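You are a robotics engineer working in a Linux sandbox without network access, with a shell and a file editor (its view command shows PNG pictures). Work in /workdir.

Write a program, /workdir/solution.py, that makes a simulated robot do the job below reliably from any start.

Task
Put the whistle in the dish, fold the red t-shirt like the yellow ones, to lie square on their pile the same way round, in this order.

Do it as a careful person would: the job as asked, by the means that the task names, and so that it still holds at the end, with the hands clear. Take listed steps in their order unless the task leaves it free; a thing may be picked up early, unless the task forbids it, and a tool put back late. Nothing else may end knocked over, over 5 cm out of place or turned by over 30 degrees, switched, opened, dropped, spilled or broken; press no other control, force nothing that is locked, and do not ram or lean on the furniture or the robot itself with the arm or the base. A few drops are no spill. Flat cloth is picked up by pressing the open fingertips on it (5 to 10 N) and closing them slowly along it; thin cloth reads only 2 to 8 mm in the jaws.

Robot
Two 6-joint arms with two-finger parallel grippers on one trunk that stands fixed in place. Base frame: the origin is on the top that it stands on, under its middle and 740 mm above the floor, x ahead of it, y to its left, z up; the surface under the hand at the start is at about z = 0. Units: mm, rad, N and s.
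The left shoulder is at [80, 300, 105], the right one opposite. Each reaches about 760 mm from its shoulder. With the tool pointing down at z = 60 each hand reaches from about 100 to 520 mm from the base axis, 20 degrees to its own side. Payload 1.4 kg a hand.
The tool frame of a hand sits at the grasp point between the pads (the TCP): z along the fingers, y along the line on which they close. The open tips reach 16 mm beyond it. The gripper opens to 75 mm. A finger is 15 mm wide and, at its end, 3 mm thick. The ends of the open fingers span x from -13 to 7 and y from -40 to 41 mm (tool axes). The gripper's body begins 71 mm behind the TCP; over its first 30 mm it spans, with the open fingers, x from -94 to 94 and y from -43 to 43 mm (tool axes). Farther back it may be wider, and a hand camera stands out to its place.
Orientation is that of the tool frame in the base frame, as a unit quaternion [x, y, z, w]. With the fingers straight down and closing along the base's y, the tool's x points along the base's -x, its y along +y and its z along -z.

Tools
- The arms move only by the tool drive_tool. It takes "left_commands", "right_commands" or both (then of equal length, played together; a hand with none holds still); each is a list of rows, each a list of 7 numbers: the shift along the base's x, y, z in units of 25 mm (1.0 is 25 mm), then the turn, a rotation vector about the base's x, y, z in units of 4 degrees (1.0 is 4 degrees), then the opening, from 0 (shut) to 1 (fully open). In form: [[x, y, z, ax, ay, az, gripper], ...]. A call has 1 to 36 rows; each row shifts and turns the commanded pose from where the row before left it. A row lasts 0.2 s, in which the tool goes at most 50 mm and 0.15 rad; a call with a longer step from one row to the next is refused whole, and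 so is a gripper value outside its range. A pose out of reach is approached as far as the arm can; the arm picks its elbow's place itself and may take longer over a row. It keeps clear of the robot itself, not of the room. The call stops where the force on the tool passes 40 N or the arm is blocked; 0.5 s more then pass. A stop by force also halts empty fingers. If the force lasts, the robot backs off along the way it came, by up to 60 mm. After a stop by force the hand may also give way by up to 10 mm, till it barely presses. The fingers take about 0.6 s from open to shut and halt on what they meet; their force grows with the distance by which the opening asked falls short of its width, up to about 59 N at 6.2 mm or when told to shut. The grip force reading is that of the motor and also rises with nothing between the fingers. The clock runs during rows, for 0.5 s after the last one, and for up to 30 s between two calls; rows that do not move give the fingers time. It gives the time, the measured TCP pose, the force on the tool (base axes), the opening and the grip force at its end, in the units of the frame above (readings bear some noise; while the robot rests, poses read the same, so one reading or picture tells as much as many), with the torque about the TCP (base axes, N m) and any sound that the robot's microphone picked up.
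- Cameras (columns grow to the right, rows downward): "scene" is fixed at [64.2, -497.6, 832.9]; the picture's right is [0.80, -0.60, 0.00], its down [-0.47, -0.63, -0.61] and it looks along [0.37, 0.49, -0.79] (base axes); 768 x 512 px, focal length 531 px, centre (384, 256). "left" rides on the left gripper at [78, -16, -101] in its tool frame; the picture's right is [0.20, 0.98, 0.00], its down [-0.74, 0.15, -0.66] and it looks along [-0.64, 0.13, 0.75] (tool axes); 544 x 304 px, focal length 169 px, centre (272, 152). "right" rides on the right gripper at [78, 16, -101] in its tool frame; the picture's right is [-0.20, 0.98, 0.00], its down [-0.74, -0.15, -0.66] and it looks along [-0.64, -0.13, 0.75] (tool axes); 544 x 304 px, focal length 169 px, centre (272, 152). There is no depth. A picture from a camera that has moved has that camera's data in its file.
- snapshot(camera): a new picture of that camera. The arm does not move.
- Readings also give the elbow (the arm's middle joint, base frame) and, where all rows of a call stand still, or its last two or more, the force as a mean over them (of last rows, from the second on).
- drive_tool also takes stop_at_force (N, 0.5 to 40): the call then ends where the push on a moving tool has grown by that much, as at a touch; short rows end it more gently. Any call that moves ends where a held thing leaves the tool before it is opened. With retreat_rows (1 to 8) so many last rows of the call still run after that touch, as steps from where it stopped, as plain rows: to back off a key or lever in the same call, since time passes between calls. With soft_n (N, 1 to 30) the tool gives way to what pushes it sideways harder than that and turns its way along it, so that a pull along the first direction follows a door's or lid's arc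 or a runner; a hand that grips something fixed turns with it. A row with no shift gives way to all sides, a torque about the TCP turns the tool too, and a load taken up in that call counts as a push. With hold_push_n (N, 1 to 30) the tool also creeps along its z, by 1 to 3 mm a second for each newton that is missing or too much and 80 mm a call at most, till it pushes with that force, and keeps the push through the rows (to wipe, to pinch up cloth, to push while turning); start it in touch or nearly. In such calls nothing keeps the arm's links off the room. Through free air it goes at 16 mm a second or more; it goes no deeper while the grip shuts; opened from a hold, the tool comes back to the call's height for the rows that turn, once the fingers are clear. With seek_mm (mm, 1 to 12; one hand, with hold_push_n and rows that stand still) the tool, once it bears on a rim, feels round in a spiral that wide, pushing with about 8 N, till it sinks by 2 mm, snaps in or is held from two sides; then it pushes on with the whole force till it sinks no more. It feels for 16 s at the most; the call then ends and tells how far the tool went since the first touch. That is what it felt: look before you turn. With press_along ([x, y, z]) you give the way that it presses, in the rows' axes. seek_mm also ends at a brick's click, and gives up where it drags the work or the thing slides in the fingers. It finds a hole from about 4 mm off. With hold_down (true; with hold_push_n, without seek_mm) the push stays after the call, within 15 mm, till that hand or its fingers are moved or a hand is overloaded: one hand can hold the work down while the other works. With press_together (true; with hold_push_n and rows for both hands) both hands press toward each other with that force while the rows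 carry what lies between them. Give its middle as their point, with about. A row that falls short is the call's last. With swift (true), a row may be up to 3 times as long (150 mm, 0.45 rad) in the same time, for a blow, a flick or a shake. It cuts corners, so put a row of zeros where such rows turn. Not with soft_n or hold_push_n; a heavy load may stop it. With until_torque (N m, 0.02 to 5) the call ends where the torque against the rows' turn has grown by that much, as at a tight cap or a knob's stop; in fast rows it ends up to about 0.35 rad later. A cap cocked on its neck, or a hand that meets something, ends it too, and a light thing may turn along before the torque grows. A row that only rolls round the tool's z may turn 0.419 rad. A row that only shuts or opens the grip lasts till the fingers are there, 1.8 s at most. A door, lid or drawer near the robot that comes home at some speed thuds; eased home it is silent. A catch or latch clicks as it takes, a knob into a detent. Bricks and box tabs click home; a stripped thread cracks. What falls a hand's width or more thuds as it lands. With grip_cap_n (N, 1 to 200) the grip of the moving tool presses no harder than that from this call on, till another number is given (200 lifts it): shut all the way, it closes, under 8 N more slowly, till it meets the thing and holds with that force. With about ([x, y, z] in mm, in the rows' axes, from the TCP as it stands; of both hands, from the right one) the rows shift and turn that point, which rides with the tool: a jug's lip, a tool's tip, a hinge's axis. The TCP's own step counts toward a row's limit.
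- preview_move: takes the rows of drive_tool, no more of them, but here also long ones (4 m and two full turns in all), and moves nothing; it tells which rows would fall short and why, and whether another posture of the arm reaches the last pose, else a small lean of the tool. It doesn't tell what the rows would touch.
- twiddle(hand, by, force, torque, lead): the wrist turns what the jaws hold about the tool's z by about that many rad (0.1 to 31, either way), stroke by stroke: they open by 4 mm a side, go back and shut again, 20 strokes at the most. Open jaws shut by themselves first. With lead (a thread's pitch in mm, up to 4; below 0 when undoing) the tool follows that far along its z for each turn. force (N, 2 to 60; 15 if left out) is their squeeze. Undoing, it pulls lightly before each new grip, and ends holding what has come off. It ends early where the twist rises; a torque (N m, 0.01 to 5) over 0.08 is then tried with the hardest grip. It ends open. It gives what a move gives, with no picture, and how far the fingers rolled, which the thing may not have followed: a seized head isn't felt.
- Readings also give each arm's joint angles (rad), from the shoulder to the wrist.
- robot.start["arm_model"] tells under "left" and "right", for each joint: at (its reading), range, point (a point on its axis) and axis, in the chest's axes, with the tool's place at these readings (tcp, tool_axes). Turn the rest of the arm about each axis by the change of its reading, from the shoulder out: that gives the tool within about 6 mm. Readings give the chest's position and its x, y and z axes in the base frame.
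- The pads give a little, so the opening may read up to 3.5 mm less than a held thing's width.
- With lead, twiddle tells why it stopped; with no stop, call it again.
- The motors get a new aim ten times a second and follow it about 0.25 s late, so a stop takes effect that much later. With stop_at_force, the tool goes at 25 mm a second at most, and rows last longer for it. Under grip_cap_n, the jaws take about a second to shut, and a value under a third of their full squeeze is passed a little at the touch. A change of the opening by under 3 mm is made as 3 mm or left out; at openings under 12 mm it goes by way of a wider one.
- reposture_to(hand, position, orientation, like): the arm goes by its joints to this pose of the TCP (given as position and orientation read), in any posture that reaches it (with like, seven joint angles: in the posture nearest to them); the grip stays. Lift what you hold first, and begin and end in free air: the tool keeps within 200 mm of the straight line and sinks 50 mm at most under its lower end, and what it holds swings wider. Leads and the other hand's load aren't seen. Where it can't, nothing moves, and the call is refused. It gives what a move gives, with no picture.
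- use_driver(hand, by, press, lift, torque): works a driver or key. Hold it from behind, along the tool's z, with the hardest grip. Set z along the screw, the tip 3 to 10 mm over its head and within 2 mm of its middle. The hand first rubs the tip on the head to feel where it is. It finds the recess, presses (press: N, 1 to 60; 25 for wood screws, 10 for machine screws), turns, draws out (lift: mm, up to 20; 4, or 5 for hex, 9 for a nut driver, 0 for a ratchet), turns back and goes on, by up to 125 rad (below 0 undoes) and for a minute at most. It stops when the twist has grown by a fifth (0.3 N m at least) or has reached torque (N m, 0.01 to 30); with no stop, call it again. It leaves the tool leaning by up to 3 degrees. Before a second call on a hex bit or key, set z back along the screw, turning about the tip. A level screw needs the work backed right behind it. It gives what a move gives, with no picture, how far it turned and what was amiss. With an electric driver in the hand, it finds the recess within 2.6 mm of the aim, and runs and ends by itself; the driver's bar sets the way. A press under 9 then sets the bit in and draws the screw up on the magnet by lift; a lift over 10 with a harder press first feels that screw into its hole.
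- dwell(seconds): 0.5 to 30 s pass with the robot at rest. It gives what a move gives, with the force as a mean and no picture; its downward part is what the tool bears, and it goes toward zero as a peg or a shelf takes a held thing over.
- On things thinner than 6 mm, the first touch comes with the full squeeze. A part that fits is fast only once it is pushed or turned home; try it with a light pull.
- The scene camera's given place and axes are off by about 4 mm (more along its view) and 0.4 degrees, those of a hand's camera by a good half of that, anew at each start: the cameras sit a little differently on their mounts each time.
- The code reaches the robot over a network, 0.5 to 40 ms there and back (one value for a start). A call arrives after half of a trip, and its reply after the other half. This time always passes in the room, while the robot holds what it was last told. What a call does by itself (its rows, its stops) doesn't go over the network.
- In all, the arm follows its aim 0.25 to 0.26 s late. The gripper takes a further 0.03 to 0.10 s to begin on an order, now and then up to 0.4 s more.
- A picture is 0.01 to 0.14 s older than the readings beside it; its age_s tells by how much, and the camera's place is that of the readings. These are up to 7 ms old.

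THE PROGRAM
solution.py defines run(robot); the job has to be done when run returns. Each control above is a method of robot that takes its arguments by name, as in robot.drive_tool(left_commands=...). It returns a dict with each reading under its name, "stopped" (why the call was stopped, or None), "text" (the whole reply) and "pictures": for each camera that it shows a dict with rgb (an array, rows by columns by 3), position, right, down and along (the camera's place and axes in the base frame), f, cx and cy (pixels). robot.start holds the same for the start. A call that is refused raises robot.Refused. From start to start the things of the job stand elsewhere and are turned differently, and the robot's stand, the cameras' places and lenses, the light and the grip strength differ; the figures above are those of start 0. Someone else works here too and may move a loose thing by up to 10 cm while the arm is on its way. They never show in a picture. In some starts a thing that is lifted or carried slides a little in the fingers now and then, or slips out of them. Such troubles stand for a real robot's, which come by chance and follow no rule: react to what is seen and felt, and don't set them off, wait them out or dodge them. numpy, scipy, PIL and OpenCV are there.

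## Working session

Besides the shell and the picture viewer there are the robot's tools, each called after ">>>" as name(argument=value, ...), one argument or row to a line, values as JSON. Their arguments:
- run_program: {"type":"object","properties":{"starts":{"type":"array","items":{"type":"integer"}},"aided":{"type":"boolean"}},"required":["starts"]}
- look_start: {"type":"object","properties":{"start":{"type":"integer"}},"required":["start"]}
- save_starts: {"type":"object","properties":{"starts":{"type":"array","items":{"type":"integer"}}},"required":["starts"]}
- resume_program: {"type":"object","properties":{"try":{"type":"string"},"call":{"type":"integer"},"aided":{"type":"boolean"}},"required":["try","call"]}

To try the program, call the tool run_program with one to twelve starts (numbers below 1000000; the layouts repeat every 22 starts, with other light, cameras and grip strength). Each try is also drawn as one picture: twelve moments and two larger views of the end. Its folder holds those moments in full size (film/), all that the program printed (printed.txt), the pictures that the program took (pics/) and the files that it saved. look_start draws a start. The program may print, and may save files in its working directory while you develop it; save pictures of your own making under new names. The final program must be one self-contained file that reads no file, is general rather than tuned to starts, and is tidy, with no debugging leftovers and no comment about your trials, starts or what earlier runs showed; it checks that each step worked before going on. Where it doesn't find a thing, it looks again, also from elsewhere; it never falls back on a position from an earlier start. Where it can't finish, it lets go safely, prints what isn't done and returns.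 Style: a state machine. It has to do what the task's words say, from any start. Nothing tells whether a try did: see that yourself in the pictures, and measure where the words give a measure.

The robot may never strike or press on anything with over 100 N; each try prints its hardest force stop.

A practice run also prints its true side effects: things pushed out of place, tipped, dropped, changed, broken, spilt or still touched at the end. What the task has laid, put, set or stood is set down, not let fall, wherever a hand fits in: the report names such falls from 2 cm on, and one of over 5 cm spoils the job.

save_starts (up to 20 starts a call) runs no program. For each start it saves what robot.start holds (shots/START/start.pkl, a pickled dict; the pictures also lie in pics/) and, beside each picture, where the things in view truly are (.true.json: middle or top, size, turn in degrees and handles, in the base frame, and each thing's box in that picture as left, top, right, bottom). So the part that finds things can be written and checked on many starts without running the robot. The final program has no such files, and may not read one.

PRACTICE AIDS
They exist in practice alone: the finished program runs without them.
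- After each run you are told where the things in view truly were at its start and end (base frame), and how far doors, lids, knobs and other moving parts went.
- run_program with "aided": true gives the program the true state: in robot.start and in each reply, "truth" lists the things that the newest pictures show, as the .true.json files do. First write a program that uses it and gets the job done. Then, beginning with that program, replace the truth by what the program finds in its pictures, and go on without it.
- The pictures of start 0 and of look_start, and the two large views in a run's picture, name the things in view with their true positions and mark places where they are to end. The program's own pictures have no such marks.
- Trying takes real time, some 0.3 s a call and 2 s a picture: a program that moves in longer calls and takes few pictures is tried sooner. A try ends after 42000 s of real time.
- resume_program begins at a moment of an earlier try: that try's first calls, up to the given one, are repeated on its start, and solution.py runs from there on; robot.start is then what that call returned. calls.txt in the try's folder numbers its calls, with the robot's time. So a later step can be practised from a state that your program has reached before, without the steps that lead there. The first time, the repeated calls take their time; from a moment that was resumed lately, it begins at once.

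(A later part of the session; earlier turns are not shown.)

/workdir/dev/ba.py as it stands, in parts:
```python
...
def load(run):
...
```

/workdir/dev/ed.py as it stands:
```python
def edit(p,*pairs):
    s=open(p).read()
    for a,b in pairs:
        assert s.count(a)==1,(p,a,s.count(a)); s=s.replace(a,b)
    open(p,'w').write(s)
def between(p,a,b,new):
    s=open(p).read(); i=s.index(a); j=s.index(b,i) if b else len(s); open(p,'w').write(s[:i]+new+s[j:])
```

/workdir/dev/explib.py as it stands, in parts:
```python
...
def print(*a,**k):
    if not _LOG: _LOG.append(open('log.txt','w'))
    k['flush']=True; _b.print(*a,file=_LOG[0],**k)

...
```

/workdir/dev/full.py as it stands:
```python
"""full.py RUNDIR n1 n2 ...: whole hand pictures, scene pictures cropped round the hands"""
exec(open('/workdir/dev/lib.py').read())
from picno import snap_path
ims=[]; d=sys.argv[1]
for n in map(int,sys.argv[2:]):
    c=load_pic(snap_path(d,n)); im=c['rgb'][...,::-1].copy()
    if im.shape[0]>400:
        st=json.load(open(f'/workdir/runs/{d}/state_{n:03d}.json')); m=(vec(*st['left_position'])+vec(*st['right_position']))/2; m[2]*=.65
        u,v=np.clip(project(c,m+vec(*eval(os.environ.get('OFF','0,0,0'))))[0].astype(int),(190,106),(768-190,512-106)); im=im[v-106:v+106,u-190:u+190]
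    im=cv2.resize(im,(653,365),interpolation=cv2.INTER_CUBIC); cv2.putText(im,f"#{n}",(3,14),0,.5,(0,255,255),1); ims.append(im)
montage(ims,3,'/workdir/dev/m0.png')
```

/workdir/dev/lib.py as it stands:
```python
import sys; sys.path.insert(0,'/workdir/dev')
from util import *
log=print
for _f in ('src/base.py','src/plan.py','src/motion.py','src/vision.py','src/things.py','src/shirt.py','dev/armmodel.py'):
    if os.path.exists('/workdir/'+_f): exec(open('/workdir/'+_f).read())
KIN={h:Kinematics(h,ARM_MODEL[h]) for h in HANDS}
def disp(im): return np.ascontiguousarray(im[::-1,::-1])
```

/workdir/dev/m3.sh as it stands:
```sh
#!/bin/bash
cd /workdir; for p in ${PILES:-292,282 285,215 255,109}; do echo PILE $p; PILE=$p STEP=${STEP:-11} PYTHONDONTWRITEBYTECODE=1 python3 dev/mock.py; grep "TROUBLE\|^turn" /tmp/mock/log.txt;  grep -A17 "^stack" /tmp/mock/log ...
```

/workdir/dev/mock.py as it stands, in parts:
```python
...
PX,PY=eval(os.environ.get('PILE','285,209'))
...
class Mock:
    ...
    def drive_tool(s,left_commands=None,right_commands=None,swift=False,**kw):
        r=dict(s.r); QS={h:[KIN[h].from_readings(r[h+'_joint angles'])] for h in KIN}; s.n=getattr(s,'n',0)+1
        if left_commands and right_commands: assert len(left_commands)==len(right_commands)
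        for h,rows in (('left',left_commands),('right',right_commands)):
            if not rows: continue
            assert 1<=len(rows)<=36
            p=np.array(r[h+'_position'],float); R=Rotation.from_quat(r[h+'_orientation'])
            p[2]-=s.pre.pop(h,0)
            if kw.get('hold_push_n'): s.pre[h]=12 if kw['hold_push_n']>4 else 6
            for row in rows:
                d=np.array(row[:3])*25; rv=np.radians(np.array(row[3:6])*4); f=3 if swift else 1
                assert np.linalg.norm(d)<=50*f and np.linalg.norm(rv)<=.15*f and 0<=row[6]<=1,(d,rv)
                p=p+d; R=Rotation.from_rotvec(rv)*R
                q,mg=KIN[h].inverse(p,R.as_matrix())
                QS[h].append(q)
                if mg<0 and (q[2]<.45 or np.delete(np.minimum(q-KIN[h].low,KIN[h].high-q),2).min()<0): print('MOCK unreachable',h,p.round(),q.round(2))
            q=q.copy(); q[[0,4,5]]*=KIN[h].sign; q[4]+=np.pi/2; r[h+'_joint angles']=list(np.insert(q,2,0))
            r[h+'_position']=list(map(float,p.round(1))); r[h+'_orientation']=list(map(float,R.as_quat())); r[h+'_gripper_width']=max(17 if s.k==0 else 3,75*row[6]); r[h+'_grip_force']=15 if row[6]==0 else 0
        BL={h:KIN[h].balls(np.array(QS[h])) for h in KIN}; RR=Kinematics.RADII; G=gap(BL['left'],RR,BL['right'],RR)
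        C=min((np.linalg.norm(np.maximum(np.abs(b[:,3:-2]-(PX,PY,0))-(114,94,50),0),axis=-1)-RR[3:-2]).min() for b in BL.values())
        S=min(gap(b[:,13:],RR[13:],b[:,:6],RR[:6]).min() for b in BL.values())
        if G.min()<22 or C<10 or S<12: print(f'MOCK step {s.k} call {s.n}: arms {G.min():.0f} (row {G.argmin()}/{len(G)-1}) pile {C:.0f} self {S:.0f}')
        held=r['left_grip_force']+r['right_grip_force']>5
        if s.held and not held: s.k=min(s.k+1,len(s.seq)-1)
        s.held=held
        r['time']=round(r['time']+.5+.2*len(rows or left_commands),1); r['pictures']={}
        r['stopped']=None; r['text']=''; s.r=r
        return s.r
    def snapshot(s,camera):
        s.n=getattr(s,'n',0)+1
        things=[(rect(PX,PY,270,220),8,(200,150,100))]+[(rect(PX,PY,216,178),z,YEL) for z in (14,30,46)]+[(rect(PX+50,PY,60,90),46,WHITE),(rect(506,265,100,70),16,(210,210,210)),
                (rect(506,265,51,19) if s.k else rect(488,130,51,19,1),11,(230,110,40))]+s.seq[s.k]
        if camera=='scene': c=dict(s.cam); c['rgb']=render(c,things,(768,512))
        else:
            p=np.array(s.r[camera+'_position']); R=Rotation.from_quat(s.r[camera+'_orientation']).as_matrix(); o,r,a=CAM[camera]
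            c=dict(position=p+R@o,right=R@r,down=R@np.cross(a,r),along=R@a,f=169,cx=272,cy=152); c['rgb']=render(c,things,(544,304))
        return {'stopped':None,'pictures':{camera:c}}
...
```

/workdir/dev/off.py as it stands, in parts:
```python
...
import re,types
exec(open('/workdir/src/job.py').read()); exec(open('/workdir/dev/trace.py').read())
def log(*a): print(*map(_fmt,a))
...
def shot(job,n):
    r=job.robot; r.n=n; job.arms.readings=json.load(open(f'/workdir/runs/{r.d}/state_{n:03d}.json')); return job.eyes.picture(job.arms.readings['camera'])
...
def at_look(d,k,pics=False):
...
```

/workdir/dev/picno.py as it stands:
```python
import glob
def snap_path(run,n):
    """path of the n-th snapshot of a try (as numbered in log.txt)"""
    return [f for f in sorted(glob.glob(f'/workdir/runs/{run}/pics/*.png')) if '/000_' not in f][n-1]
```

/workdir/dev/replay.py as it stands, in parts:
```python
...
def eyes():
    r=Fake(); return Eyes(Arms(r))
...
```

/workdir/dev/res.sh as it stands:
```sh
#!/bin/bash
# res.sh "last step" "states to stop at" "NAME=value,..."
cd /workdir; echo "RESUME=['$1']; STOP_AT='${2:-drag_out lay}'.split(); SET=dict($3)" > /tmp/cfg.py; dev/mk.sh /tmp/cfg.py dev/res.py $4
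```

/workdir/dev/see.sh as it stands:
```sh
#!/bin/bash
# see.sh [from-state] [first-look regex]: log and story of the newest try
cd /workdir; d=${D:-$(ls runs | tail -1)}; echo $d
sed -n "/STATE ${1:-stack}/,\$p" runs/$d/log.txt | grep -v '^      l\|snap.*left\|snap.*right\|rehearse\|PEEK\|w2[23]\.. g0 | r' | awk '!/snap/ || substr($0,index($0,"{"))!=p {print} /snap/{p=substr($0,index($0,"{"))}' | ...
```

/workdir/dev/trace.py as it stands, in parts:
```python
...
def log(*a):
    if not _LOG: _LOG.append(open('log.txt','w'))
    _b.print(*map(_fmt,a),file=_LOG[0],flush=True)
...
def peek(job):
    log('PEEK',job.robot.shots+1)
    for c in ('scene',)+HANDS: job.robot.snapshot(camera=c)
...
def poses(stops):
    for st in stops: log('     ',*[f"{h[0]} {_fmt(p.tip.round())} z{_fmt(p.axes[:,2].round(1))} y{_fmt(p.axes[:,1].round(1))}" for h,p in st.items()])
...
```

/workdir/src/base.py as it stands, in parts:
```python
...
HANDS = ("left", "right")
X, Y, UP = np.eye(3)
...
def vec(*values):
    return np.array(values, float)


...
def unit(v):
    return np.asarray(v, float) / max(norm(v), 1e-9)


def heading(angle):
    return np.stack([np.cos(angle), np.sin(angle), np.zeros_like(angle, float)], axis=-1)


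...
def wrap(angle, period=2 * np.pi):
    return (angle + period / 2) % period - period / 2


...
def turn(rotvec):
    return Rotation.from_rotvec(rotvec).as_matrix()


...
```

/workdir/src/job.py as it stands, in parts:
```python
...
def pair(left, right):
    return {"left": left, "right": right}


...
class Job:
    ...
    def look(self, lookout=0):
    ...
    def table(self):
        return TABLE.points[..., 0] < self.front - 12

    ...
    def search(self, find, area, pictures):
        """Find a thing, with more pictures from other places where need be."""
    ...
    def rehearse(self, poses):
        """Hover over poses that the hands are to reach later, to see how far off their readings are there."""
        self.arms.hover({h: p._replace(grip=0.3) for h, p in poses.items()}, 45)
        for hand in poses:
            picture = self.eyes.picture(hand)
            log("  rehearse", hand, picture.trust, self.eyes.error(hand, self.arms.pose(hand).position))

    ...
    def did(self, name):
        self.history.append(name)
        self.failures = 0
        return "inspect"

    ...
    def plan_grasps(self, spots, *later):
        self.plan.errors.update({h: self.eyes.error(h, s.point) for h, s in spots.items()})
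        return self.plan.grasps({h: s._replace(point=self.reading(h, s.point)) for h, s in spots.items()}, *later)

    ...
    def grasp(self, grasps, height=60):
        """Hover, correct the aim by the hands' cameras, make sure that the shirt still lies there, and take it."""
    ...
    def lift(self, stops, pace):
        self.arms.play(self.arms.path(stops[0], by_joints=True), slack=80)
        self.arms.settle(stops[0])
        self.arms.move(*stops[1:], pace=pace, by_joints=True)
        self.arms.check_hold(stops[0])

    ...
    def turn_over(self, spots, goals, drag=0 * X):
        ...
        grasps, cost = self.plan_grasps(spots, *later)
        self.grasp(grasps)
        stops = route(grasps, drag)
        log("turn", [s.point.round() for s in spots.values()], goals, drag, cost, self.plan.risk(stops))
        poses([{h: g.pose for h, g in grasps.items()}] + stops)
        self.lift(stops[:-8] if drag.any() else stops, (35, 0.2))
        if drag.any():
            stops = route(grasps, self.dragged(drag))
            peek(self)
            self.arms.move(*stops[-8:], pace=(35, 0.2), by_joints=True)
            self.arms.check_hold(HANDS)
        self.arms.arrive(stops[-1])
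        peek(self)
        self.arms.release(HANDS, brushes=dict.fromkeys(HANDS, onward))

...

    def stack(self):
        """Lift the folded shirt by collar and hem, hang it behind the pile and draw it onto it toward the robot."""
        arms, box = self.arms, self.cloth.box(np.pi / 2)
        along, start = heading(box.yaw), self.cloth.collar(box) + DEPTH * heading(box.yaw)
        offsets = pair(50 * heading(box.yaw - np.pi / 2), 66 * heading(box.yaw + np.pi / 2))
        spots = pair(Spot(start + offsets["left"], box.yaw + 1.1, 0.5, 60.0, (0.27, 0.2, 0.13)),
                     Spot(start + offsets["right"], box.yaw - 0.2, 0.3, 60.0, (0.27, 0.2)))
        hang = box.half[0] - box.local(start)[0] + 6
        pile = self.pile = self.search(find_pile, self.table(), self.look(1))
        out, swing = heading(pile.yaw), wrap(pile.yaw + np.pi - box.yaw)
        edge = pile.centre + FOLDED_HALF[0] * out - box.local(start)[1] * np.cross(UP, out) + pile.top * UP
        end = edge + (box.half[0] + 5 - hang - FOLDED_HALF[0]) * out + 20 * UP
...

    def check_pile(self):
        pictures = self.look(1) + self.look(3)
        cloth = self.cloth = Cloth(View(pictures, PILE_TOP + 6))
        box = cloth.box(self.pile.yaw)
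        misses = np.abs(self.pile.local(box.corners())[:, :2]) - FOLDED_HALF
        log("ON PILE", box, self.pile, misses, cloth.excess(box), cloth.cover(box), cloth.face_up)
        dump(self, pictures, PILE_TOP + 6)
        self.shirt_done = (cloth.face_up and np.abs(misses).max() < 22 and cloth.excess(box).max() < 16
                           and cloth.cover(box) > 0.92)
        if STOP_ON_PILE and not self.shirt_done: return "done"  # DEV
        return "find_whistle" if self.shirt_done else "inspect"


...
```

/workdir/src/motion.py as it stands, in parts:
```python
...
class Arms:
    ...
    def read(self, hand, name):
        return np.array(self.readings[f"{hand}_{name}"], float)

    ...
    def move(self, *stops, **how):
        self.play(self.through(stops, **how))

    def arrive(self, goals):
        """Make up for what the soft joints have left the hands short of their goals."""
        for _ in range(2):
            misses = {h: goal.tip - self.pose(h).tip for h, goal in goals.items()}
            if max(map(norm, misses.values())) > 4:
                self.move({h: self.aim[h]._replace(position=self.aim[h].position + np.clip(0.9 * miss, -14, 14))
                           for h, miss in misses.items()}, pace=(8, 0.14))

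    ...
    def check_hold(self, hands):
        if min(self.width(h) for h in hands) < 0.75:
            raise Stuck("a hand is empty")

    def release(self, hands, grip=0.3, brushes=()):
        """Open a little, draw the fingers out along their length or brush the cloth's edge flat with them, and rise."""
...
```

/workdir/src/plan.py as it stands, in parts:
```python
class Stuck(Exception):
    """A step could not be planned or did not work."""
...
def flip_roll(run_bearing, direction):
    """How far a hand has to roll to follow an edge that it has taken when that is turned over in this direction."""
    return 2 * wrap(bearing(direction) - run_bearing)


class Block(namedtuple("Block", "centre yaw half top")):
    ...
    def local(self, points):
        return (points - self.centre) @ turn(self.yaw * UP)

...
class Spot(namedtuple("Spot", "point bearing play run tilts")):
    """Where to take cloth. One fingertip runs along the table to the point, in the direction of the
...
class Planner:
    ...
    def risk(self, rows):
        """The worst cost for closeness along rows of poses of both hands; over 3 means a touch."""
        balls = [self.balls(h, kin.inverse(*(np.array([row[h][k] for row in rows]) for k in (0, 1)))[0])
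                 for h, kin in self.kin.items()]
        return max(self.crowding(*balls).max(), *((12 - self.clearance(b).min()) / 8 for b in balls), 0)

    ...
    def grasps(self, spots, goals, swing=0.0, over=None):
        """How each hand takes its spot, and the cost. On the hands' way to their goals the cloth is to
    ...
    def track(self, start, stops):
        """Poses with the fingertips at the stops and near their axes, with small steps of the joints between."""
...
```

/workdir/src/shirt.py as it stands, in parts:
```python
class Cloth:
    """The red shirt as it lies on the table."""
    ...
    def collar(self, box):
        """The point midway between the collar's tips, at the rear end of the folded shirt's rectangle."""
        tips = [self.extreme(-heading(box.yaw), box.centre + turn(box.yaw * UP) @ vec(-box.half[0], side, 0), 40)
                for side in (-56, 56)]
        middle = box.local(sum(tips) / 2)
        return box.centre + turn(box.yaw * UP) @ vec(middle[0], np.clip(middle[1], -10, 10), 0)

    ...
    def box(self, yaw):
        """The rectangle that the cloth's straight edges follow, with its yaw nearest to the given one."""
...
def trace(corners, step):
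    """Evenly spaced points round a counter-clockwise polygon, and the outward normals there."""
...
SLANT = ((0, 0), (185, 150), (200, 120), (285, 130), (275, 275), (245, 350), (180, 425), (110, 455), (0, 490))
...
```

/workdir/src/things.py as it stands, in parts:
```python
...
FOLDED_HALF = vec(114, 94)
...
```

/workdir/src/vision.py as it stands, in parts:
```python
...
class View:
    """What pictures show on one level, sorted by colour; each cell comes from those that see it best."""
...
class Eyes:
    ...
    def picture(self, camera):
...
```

```bash
cd /workdir && cat > /tmp/e.py <<'E'
from ed import *
edit('src/job.py',
('''        peek(self)
        self.lift(stops[:10], (35, 0.2))''','''        peek(self)
        if min(map(arms.width, HANDS)) < 3.5 and self.failures < 2:
            arms.release(HANDS, brushes={h: -heading(g.bearing) for h, g in grasps.items()})
            raise Stuck("a hand has missed the lower layers")
        self.lift(stops[:10], (35, 0.2))'''),
('DEPTH * heading(box.yaw)','(DEPTH + 5 * self.failures) * heading(box.yaw)'))
E
PYTHONPATH=dev python3 /tmp/e.py; dev/res.sh "second side" "" ""; sed -i "s/17 if s.k==0 else 3,/17 if s.k==0 else 4,/" dev/mock.py; PILES=292,282 L=1p dev/m3.sh
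```

```text
PILE 292,282
Not done: the red t-shirt does not lie neatly folded on the pile.
```

>>> resume_program(
  try="043_start153",
  call=150,
  aided=true,
)

```text
start 153: the program ran to its end; ended at 327 s after 78 calls; force stops 0; side effects: none; picture: runs/048_start153/film.png
truly, at the start (base frame, mm): whistle middle [483.0, 165.0, 11.0], turned 97.0 degrees; dish top [510.0, 302.0, 4.0], turned 168.0 degrees; red t-shirt middle [359.0, -272.0, 28.0], its own corners (two of the hem, then the upper outer ends) [[376.0, -214.0, 36.0], [385.0, -271.0, 1.0], [338.0, -322.0, 1.0], [343.0, -165.0, 15.0]], the middle of its top edge [300.0, -259.0, 2.0], 20% lying open; folded yellow t-shirt middle [292.0, 282.0, 39.0], turned 92.0 degrees; folded yellow t-shirt middle [286.0, 284.0, 18.0], turned 91.0 degrees; laundry board middle [291.0, 284.0, 4.0], turned 92.0 degrees; dish middle [510.0, 302.0, 9.0], turned 168.0 degrees
truly, at the end (base frame, mm): whistle middle [523.0, 301.0, 15.0], turned -13.0 degrees; dish top [510.0, 302.0, 4.0], turned 168.0 degrees; red t-shirt middle [290.0, 308.0, 62.0], its own corners (two of the hem, then the upper outer ends) [[187.0, 246.0, 65.0], [198.0, 324.0, 72.0], [297.0, 279.0, 55.0], [327.0, 329.0, 71.0]], the middle of its top edge [206.0, 285.0, 62.0], 27% lying open; folded yellow t-shirt middle [291.0, 281.0, 39.0], turned 93.0 degrees
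Not done: the red t-shirt does not lie neatly folded on the pile.
```

```bash
cd /workdir && dev/see.sh stack half 2>&1 | tail -80
```

```text
048_start153
STATE stack
[43] snap 28 scene {own_corners:[[196,-112,15],[294,-115,11],[203,-20,15],[271,16,6]] neck:[246,-120,2] lies_open:0.28 top_z:35}
[49] w312 t293.5 | l [318, -93, 76] F[1, 0, 0] w62.0 g0 | r [171, -120, 92] F[0, 0, 1] w62.4 g0 
  aim left [-2,1,0] wrong 0 3039
  aim right [-1,4,0] wrong 0 2246
[52] w321 t295.6 | l [326, -111, 35] F[0, 0, 0] w62.0 g0 | r [172, -115, 29] F[1, 0, 1] w62.4 g0 
[53] w381 t299.0 | l [306, -105, 26] F[2, -1, 5] w6.0 g28 | r [180, -88, 21] F[0, -3, 6] w6.8 g6 
stack [[294,-89,0],[178,-82,0]] 188 <296,278 0d 220x188> [222,288,70] 0.74 0.17
[54] snap 35 scene {own_corners:[[208,-93,15],[292,-123,5],[211,-20,17],[280,10,6]] neck:[244,-120,2] lies_open:0.25 top_z:36}
[57] w416 t300.9 | l [295, -78, 59] F[1, -2, -1] w5.2 g51 | r [178, -88, 77] F[0, 1, 0] w6.8 g6 
[58] w523 t306.8 | l [448, 340, 235] F[-1, -1, -1] w4.8 g51 | r [449, 200, 221] F[-1, 1, 0] w4.8 g51 
[59] w535 t307.7 | l [453, 344, 227] F[-1, -1, -1] w4.8 g51 | r [452, 203, 203] F[-2, -2, -1] w4.8 g51 
[60] w547 t308.7 | l [454, 344, 225] F[0, 0, 1] w4.8 g51 | r [458, 204, 219] F[-4, -4, -2] w4.8 g51 
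[61] snap 38 scene {own_corners:[[456,240,238],[478,326,202],[451,273,126],[471,325,100]] neck:[473,286,221] lies_open:0.10 top_z:242}
[64] w604 t311.9 | l [227, 340, 93] F[0, -2, 1] w5.2 g51 | r [222, 209, 94] F[0, 1, -1] w4.4 g51 
[65] w621 t312.8 | l [220, 338, 87] F[2, -2, 2] w5.2 g51 | r [222, 205, 81] F[1, 3, 1] w4.4 g51 
[66] snap 41 scene {own_corners:[[210,246,86],[221,316,58],[298,280,55],[328,329,71]] neck:[215,288,75] lies_open:0.23 top_z:102}
STATE check_pile
[71] snap 44 scene {own_corners:[[187,246,65],[198,324,72],[297,279,55],[327,329,71]] neck:[206,285,62] lies_open:0.27 top_z:86}
ON PILE <275,308 6d 201x198> <296,278 0d 220x188> [[-45,46],[17.14,24],[-3.93,-15.77],[-24,-37]] [9.44,3.58] 0.96 True
LOOK 3 call 77 [stack] hem right -0.07 area 38862 print 5862 hidden 0.00 trust [1,1,1,1,1,1]
```

View /workdir/dev/m0.png

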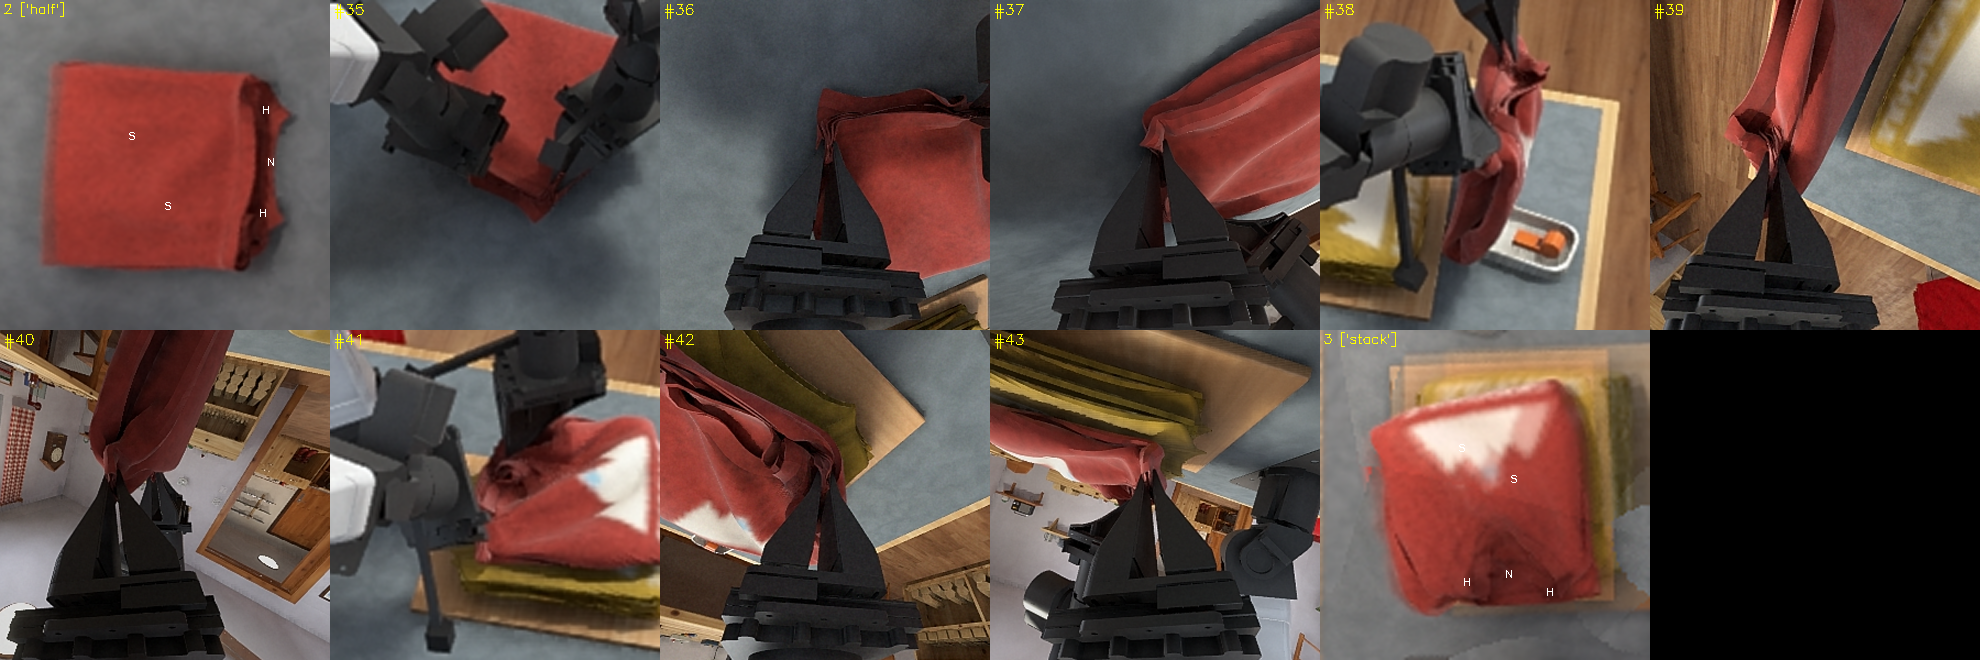

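```bash
cd /workdir && python3 dev/full.py 048_start153 35 38 41 44 45 48; python3 - <<'E'
import json
for n in (28,35,38,41,44):
    s=json.load(open(f'/workdir/runs/048_start153/state_0{n}.json')); t=[t for t in s['truth'] if 'red' in t['name']][0]; print(n,t['centre'],t['corners'])
E
grep -A17 "^stack" runs/048_start153/log.txt | sed -n '2p;12,18p'; grep squared runs/048_start153/log.txt; tail -5 /tmp/mock/log.txt
```

```text
28 [242.0, -5.0, 12.0] [[149.0, -105.0, 16.0], [326.0, -115.0, 12.0], [343.0, 82.0, 22.0], [153.0, 89.0, 8.0]]
35 [250.0, -9.0, 12.0] [[158.0, -87.0, 25.0], [294.0, -143.0, 2.0], [355.0, 69.0, 13.0], [166.0, 89.0, 9.0]]
38 [462.0, 302.0, 136.0] [[449.0, 193.0, 204.0], [479.0, 204.0, 166.0], [498.0, 405.0, 97.0], [458.0, 412.0, 96.0]]
41 [295.0, 306.0, 64.0] [[200.0, 329.0, 66.0], [221.0, 188.0, 72.0], [394.0, 240.0, 62.0], [349.0, 419.0, 55.0]]
44 [290.0, 308.0, 62.0] [[171.0, 366.0, 59.0], [190.0, 196.0, 64.0], [395.0, 240.0, 61.0], [345.0, 419.0, 55.0]]
      l [319,-107,8] z[-0.20,-0.20,-1] y[-0.90,0.50,0.10] r [175,-113,13] z[0.20,0.20,-1] y[0.30,0.90,0.30]
      l [461,342,211] z[0.50,-0,-0.90] y[-0.90,-0,-0.50] r [465,216,211] z[0.50,0.80,-0.30] y[-0.80,0.30,-0.50]
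      l [391,342,203] z[0.50,-0,-0.90] y[-0.90,0.20,-0.50] r [395,215,203] z[0.30,0.90,-0.40] y[-0.80,0,-0.60]
      l [356,342,173] z[0.50,-0,-0.90] y[-0.80,0.40,-0.50] r [360,215,173] z[0.30,0.90,-0.40] y[-0.80,-0,-0.50]
      l [320,341,143] z[0.40,0,-0.90] y[-0.70,0.60,-0.30] r [324,214,143] z[0.20,0.80,-0.50] y[-0.90,-0.10,-0.50]
      l [284,341,112] z[0.30,0.10,-0.90] y[-0.60,0.80,-0.10] r [288,214,112] z[0.20,0.80,-0.60] y[-0.90,-0.10,-0.40]
      l [248,340,82] z[0.20,0,-1] y[-0.40,0.90,-0.10] r [253,213,82] z[0.10,0.70,-0.70] y[-0.90,-0.20,-0.30]
      l [223,340,70] z[0.10,0,-1] y[-0.50,0.90,-0] r [228,213,70] z[0.20,0.70,-0.70] y[-0.90,-0.20,-0.40]
squared <247,-228 87d 423x180> [13.10,8.65] 0.97
squared <239,-12 86d 218x195> [11.72,1.49] 0.97
[17] snap 13 right 
LOOK 1 call 17 [second side] hem left 0.10 area 43762 print 0 hidden 0.00 trust [1,1,1]
squared <240,-17 87d 230x189> [0.73,0.69] 1.00
STATE drag_out
[18] w10 t117.1 | l [388, 201, 466] F[0, 0, -1] w22.5 g0 | r [254, -554, 369] F[0, 0, 0] w22.5 g0  
```

View /workdir/dev/m0.png

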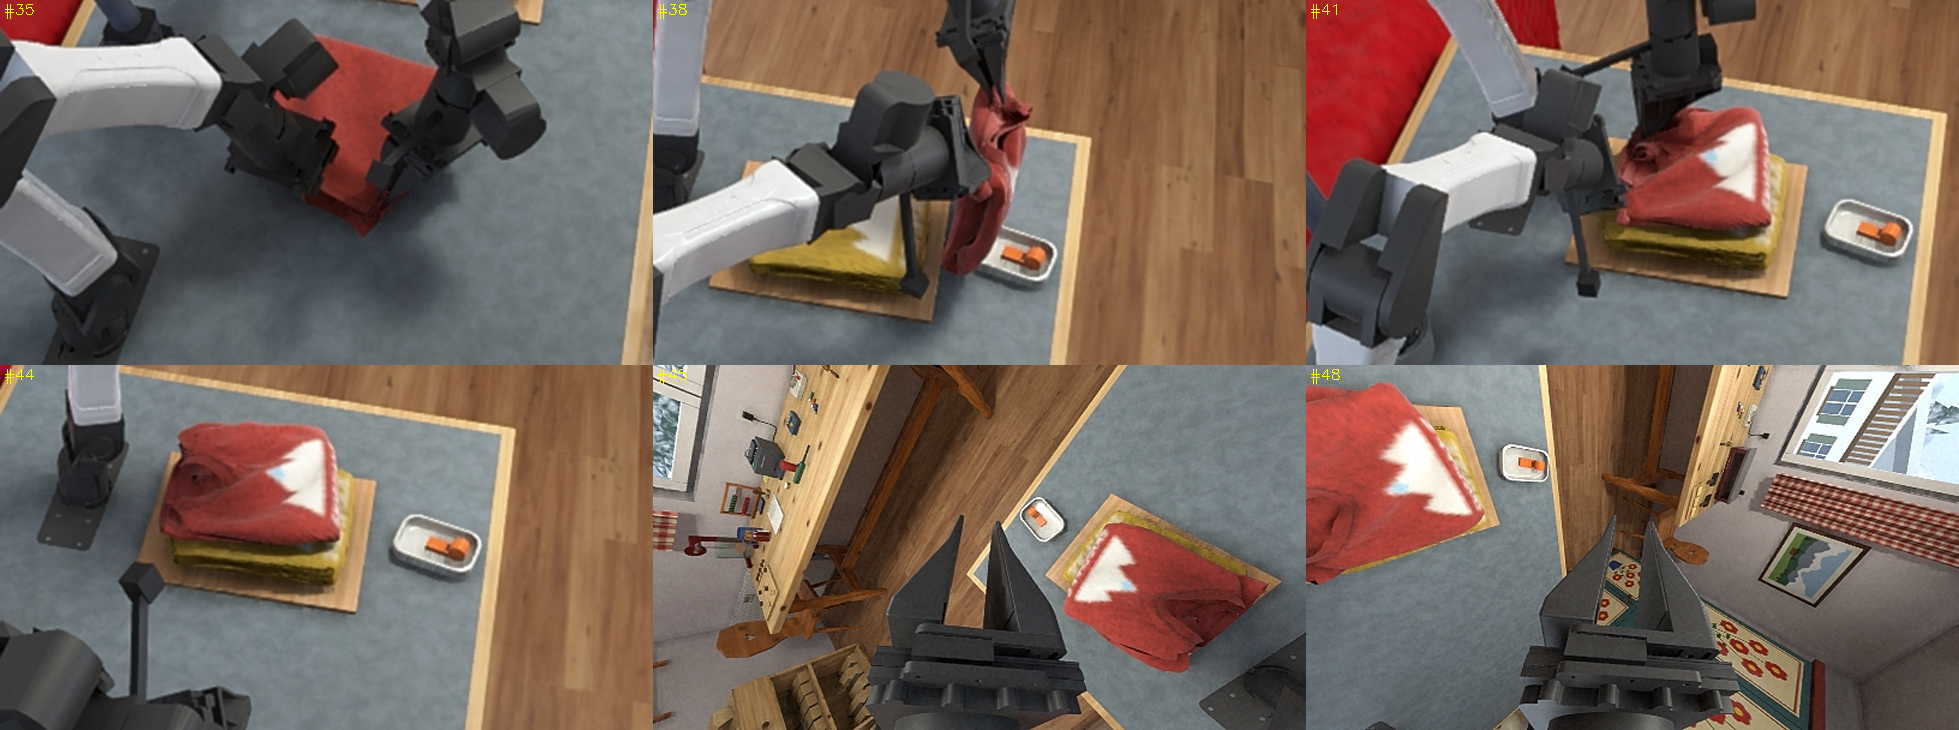

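```bash
cd /workdir && cat > /tmp/e.py <<'E'
from ed import *
between('src/job.py','    def stack(self):','    def check_pile(self):','''    def far_end(self):
        """Where the far end of the shirt lies on the pile: how far ahead of the pile's middle, and how far to its left."""
        points = self.pile.local(Cloth(View([self.eyes.picture("scene")], self.pile.top + 11)).points)
        ahead = np.percentile(points[np.abs(points[:, 1]) < 30, 0], 99)
        return vec(ahead, np.mean(np.percentile(points[np.abs(points[:, 0] - ahead + 45) < 15, 1], (2, 98))))

    def stack(self):
        """Lift the folded shirt by collar and hem, hang it behind the pile and draw it onto it toward the robot."""
        arms, box = self.arms, self.cloth.box(np.pi / 2)
        along, side = heading(box.yaw), heading(box.yaw - np.pi / 2)
        start, offsets = self.cloth.collar(box) + (DEPTH + 5 * self.failures) * along, pair(50, -66)
        spots = pair(Spot(start + offsets["left"] * side, box.yaw + 1.1, 0.5, 60.0, (0.27, 0.2, 0.13)),
                     Spot(start + offsets["right"] * side, box.yaw - 0.2, 0.3, 60.0, (0.27, 0.2)))
        hang = box.half[0] - box.local(start)[0]
        pile = self.pile = self.search(find_pile, self.table(), self.look(1))
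        out, swing = heading(pile.yaw), wrap(pile.yaw + np.pi - box.yaw)
        edge = pile.centre + FOLDED_HALF[0] * out - 0.5 * box.local(start)[1] * np.cross(UP, out) + pile.top * UP
        end = edge - (hang - 3) * out + 20 * UP
        top, over = start + 0.7 * hang * along + (hang + 90) * UP, edge + 50 * out + (hang + 35) * UP
        first, last = edge - 20 * out + (hang - 30) * UP, end + 25 * out + 12 * UP
        carry = [(start + (top - start) * vec(s * s, s * s, s), 0, s / 2) for s in (0.2, 0.45, 0.7, 1)]
        carry += [(top + (over - top) * s, min(1.25 * s, 1), 0.5) for s in (0.2, 0.4, 0.6, 0.8)]
        back = [(end + (over - 90 * out - end) * s, 1, 1 - s / 2) for s in (0.25, 0.5, 0.75, 1)]
        down = [(over, 1, 0.5), (first + 70 * out + 8 * UP, 1, 0.5)]
        down += [(first + (last - first) * s, 1, 0.6 + 0.4 * s) for s in np.linspace(0, 1, 5)] + [(end, 1, 1)]

        def stop(grasps, slant, centre, swung, flipped):
            line = turn(swing * swung * UP) @ turn(-np.pi * flipped * side) @ turn(slant * min(2 * flipped, 1) * UP) @ side
            return self.stop({h: centre + PART * offset * line for h, offset in offsets.items()},
                             {h: g.azimuth + swing * swung + flip_roll(g.bearing, along) * flipped for h, g in grasps.items()},
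                             dict.fromkeys(HANDS, 1.4 * np.cross(out, UP) * max(flipped - 0.5, 0)))

        def route(grasps, slant, places, begin=None):
            return self.plan.track(begin or {h: g.pose for h, g in grasps.items()}, [stop(grasps, slant, *p) for p in places])

        later, slant = ({h: end + offset * np.cross(UP, out) for h, offset in offsets.items()}, swing, along), SLANT
        self.rehearse(route(self.plan_grasps(spots, *later)[0], slant, carry + down)[-1])
        grasps, cost = self.plan_grasps(spots, *later)
        grasps["left"] = grasps["left"]._replace(follow=FOLLOW * grasps["left"].follow)
        self.grasp(grasps)
        stops = route(grasps, slant, carry + down)
        log("stack", [s.point.round() for s in spots.values()], hang, pile, end, cost, self.plan.risk(stops))
        poses([{h: g.pose for h, g in grasps.items()}] + stops)
        peek(self)
        if min(map(arms.width, HANDS)) < 3.5 and self.failures < 2:
            arms.release(HANDS, brushes={h: -heading(g.bearing) for h, g in grasps.items()})
            raise Stuck("a hand has missed the lower layers")
        for tolerance in (8, 12, np.inf):
            self.lift(stops[:-6], (35, 0.2))
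            arms.arrive(stops[-7])
            peek(self)
            arms.move(*stops[-6:], pace=(28, 0.2), by_joints=True)
            arms.check_hold(HANDS)
            arms.arrive(stops[-1])
            ahead, aside = self.far_end()
            log("far end", slant, ahead, aside)
            peek(self)
            if abs(aside) < tolerance:
                break
            slant += np.clip(aside / 170, -0.3, 0.3)
            stops = route(grasps, slant, back + down, arms.aim)
        arms.release(HANDS, brushes={h: unit(np.sign(offset) * 0.7 * np.cross(UP, out) - out) for h, offset in offsets.items()})
        self.did("stack")
        return "check_pile"

''')
edit('dev/trace.py',('HEM=29','HEM=29; SLANT=0.15; FOLLOW=1.4'))
E
PYTHONPATH=dev python3 /tmp/e.py; dev/res.sh "second side" "" ""; sed -i 's/STEP:-11/STEP:-10/' dev/m3.sh;  PILES=292,282 dev/m3.sh; grep "far end" /tmp/mock/log.txt
cat > /tmp/t4.py <<'E'
exec(open('/workdir/dev/off.py').read())
for d in ('045_start153','046_start153','048_start153'):
    job,_=at_look(d,3); shot(job,1); shot(job,41); print(job.far_end())
E
python3 /tmp/t4.py; cat dev/see.sh
```

```text
PILE 292,282
turn [[321,-29,0],[183,-22,-0]] {left:[309,-405,20] right:[149,-395,20]} [17.96,305,0] 1.37 0.10
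stack [[287,-89,0],[171,-82,0]] 184 <290,279 0d 222x190> [223,279,70] 0.79 0.10
      l [311,-104,10] z[-0.40,-0.30,-0.90] y[-0.80,0.50,0.20] r [163,-110,13] z[0.10,0.30,-1] y[0.20,0.90,0.30]
      l [290,-83,54] z[-0.20,-0.10,-1] y[-0.70,0.70,0.10] r [168,-79,55] z[0.30,0.30,-0.90] y[0.20,0.90,0.40]
      l [296,39,266] z[0.20,-0.40,-0.90] y[-0.40,0.80,-0.50] r [176,46,284] z[0.20,0.90,-0.40] y[0,0.40,0.90]
      l [455,331,204] z[0.50,0.10,-0.90] y[-0.90,0,-0.50] r [454,211,222] z[0.20,0.90,-0.30] y[-0.80,0,-0.60]
      l [231,331,70] z[0.20,0,-1] y[-0.40,0.90,-0.10] r [213,210,70] z[0.10,0.70,-0.70] y[-0.90,-0.20,-0.30]
[55.75003052 28.75003052]
[91.25003052 23.10003052]
[87.55 42.5 ]
#!/bin/bash
# see.sh [from-state] [first-look regex]: log and story of the newest try
cd /workdir; d=${D:-$(ls runs | tail -1)}; echo $d
sed -n "/STATE ${1:-stack}/,\$p" runs/$d/log.txt | grep -v '^      l\|snap.*left\|snap.*right\|rehearse\|PEEK\|w2[23]\.. g0 | r' | awk '!/snap/ || substr($0,index($0,"{"))!=p {print} /snap/{p=substr($0,index($0,"{"))}' | cut -c1-175; python3 dev/story.py $d $2Traceback (most recent call last):
  File "/workdir/dev/mock.py", line 81, in <module>
    m.run(Mock(m))
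    ~~~~~^^^^^^^^^
  File "/workdir/solution.py", line 1615, in run
    job.run()
    ~~~~~~~^^
  File "/workdir/solution.py", line 983, in run
    state = getattr(self, state)()
  File "/workdir/solution.py", line 1520, in stack
    ahead, aside = self.far_end()
                   ~~~~~~~~~~~~^^
  File "/workdir/solution.py", line 1469, in far_end
    ahead = np.percentile(points[np.abs(points[:, 1]) < 30, 0], 99)
    return _quantile_unchecked(
        a, q, axis, out, overwrite_input, method, keepdims, weights)
    return _ureduce(a,
                    func=_quantile_ureduce_func,
    ...<5 lines>...
                    overwrite_input=overwrite_input,
                    method=method)
    r = func(a, **kwargs)
    result = _quantile(arr,
                       quantiles=q,
    ...<2 lines>...
                       out=out,
                       weights=wgt)
    slices_having_nans = np.isnan(arr[-1, ...])
                                  ~~~^^^^^^^^^
IndexError: index -1 is out of bounds for axis 0 with size 0
```

```bash
cd /workdir && cat > /tmp/e.py <<'E'
from ed import *
edit('src/job.py',('''        ahead = np.percentile(points[np.abs(points[:, 1]) < 30, 0], 99)
        return vec(ahead, np.mean(np.percentile(points[np.abs(points[:, 0] - ahead + 45) < 15, 1], (2, 98))))
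''','''        far = points[points[:, 0] > points[:, 0].max() - 75]
        aside = np.mean(np.percentile(far[:, 1], (1, 99)))
        return (far[:, 0] - np.abs(far[:, 1] - aside) / 2).max(), aside
'''))
edit('dev/mock.py',("+s.seq[s.k]\n","+s.seq[12 if s.k==11 and s.held and s.r['left_position'][1]>PY else s.k]\n"))
E
PYTHONPATH=dev python3 /tmp/e.py; dev/res.sh "second side" "" ""; PILES=292,282 L=1p dev/m3.sh; grep "far end" /tmp/mock/log.txt; python3 /tmp/t4.py
```

```text
PILE 292,282
turn [[321,-29,0],[183,-22,-0]] {left:[309,-405,20] right:[149,-395,20]} [17.96,305,0] 1.37 0.10
stack [[287,-89,0],[171,-82,0]] 184 <290,279 0d 222x190> [223,279,70] 0.79 0.10
far end 0.15 112 0.00
(np.float64(39.375030517578125), np.float64(28.750030517578125))
(np.float64(93.12503051757812), np.float64(23.750030517578125))
(np.float64(76.25), np.float64(42.5))
```

>>> resume_program(
  try="043_start153",
  call=150,
  aided=true,
)

```text
start 153: the program ran to its end; ended at 339 s after 93 calls; force stops 0; side effects: none; picture: runs/049_start153/film.png
truly, at the start (base frame, mm): whistle middle [483.0, 165.0, 11.0], turned 97.0 degrees; dish top [510.0, 302.0, 4.0], turned 168.0 degrees; red t-shirt middle [359.0, -272.0, 28.0], its own corners (two of the hem, then the upper outer ends) [[376.0, -214.0, 36.0], [385.0, -271.0, 1.0], [338.0, -322.0, 1.0], [343.0, -165.0, 15.0]], the middle of its top edge [300.0, -259.0, 2.0], 20% lying open; folded yellow t-shirt middle [292.0, 282.0, 39.0], turned 92.0 degrees; folded yellow t-shirt middle [286.0, 284.0, 18.0], turned 91.0 degrees; laundry board middle [291.0, 284.0, 4.0], turned 92.0 degrees; dish middle [510.0, 302.0, 9.0], turned 168.0 degrees
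truly, at the end (base frame, mm): whistle middle [523.0, 301.0, 15.0], turned -13.0 degrees; dish top [510.0, 302.0, 4.0], turned 168.0 degrees; red t-shirt middle [333.0, 331.0, 52.0], its own corners (two of the hem, then the upper outer ends) [[180.0, 260.0, 66.0], [269.0, 377.0, 69.0], [353.0, 302.0, 59.0], [361.0, 335.0, 68.0]], the middle of its top edge [332.0, 300.0, 68.0], 30% lying open; folded yellow t-shirt middle [277.0, 280.0, 39.0], turned 96.0 degrees
Not done: the red t-shirt does not lie neatly folded on the pile.
```

```bash
cd /workdir && dev/see.sh stack half 2>&1 | tail -80
```

```text
049_start153
STATE stack
[43] snap 28 scene {own_corners:[[194,-111,23],[288,-113,9],[200,-16,16],[270,18,6]] neck:[240,-119,2] lies_open:0.28 top_z:37}
[49] w262 t293.8 | l [321, -90, 81] F[-1, 1, 0] w61.6 g0 | r [172, -115, 101] F[0, 0, 0] w62.4 g0 
  aim left [-3,1,0] wrong 0 3825
  aim right [0,-0,0] wrong 0 3186
[52] w271 t296.0 | l [326, -105, 38] F[0, 0, 0] w61.6 g0 | r [169, -122, 26] F[-1, 1, 1] w62.4 g0 
[53] w306 t298.9 | l [294, -99, 27] F[4, -2, 4] w6.8 g7 | r [175, -93, 21] F[-1, -3, 8] w6.4 g6 
stack [[290,-90,0],[174,-80,0]] 184 <296,278 0d 220x188> [229,282,70] 0.75 0.07
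[54] snap 35 scene {own_corners:[[196,-96,17],[276,-117,6],[199,-13,15],[270,17,6]] neck:[227,-114,2] lies_open:0.25 top_z:39}
[57] w346 t301.2 | l [288, -72, 60] F[1, -1, -1] w4.0 g51 | r [173, -91, 73] F[0, 1, -1] w3.6 g51 
[58] w422 t307.3 | l [451, 329, 228] F[2, -1, 2] w3.6 g51 | r [458, 196, 234] F[0, 0, 0] w3.2 g51 
[59] w432 t308.3 | l [454, 333, 221] F[0, -2, 1] w3.6 g52 | r [461, 197, 227] F[1, 1, 1] w3.2 g51 
[60] snap 38 scene {own_corners:[[448,224,243],[474,321,187],[459,284,97],[444,323,95]] neck:[477,284,138] lies_open:0.12 top_z:243}
[63] w473 t311.4 | l [244, 329, 96] F[0, -2, 0] w3.6 g51 | r [219, 207, 96] F[0, 3, 1] w3.2 g51 
[64] w487 t312.5 | l [237, 332, 85] F[1, -3, 2] w3.6 g51 | r [220, 204, 81] F[1, 4, 0] w3.2 g51 
[65] w497 t313.2 | l [237, 333, 85] F[1, -3, 2] w3.6 g51 | r [220, 202, 80] F[1, 6, 0] w3.2 g51 
[66] snap 41 scene {own_corners:[[207,235,85],[252,319,59],[329,294,59],[347,339,68]] neck:[319,300,71] lies_open:0.26 top_z:107}
far end 0.15 156 19.04
[70] w521 t314.9 | l [268, 328, 128] F[0, 0, -1] w3.6 g51 | r [251, 200, 133] F[0, -1, -1] w3.2 g50 
[71] w556 t317.8 | l [454, 333, 221] F[-3, -1, -2] w3.6 g51 | r [457, 198, 244] F[2, 2, 0] w3.2 g51 
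[72] w567 t318.8 | l [455, 333, 215] F[0, -2, 2] w3.6 g51 | r [462, 195, 234] F[-2, 1, 0] w3.2 g51 
[73] w575 t319.5 | l [454, 333, 208] F[0, -1, 2] w3.6 g50 | r [464, 196, 227] F[-2, 0, -2] w3.2 g51 
[74] snap 45 scene {own_corners:[[449,223,243],[473,320,171],[461,278,86],[447,311,82]] neck:[478,283,126] lies_open:0.13 top_z:243}
[77] w615 t322.5 | l [251, 333, 95] F[0, -2, 0] w3.6 g51 | r [218, 207, 101] F[0, 2, 0] w3.2 g51 
[78] w631 t323.6 | l [244, 332, 85] F[1, -3, 2] w3.6 g51 | r [215, 203, 83] F[2, 5, 1] w3.2 g51 
[79] w642 t324.4 | l [244, 333, 84] F[0, -3, 1] w3.6 g51 | r [215, 202, 83] F[3, 5, 0] w3.2 g50 
[80] snap 48 scene {own_corners:[[203,234,87],[258,322,56],[351,299,59],[355,332,67]] neck:[328,295,67] lies_open:0.26 top_z:105}
far end 0.26 166 8.75
STATE check_pile
[86] snap 52 scene {own_corners:[[180,260,66],[269,377,69],[353,302,59],[361,335,68]] neck:[332,300,68] lies_open:0.30 top_z:91}
ON PILE <314,324 8d 246x178> <296,278 0d 220x188> [[12.82,58],[2.72,23],[-22,-35],[38,-70]] [26,8.34] 0.86 True
LOOK 3 call 92 [stack] hem right -0.08 area 40650 print 556 hidden 0.00 trust [1,1,1,1,1,1]
```

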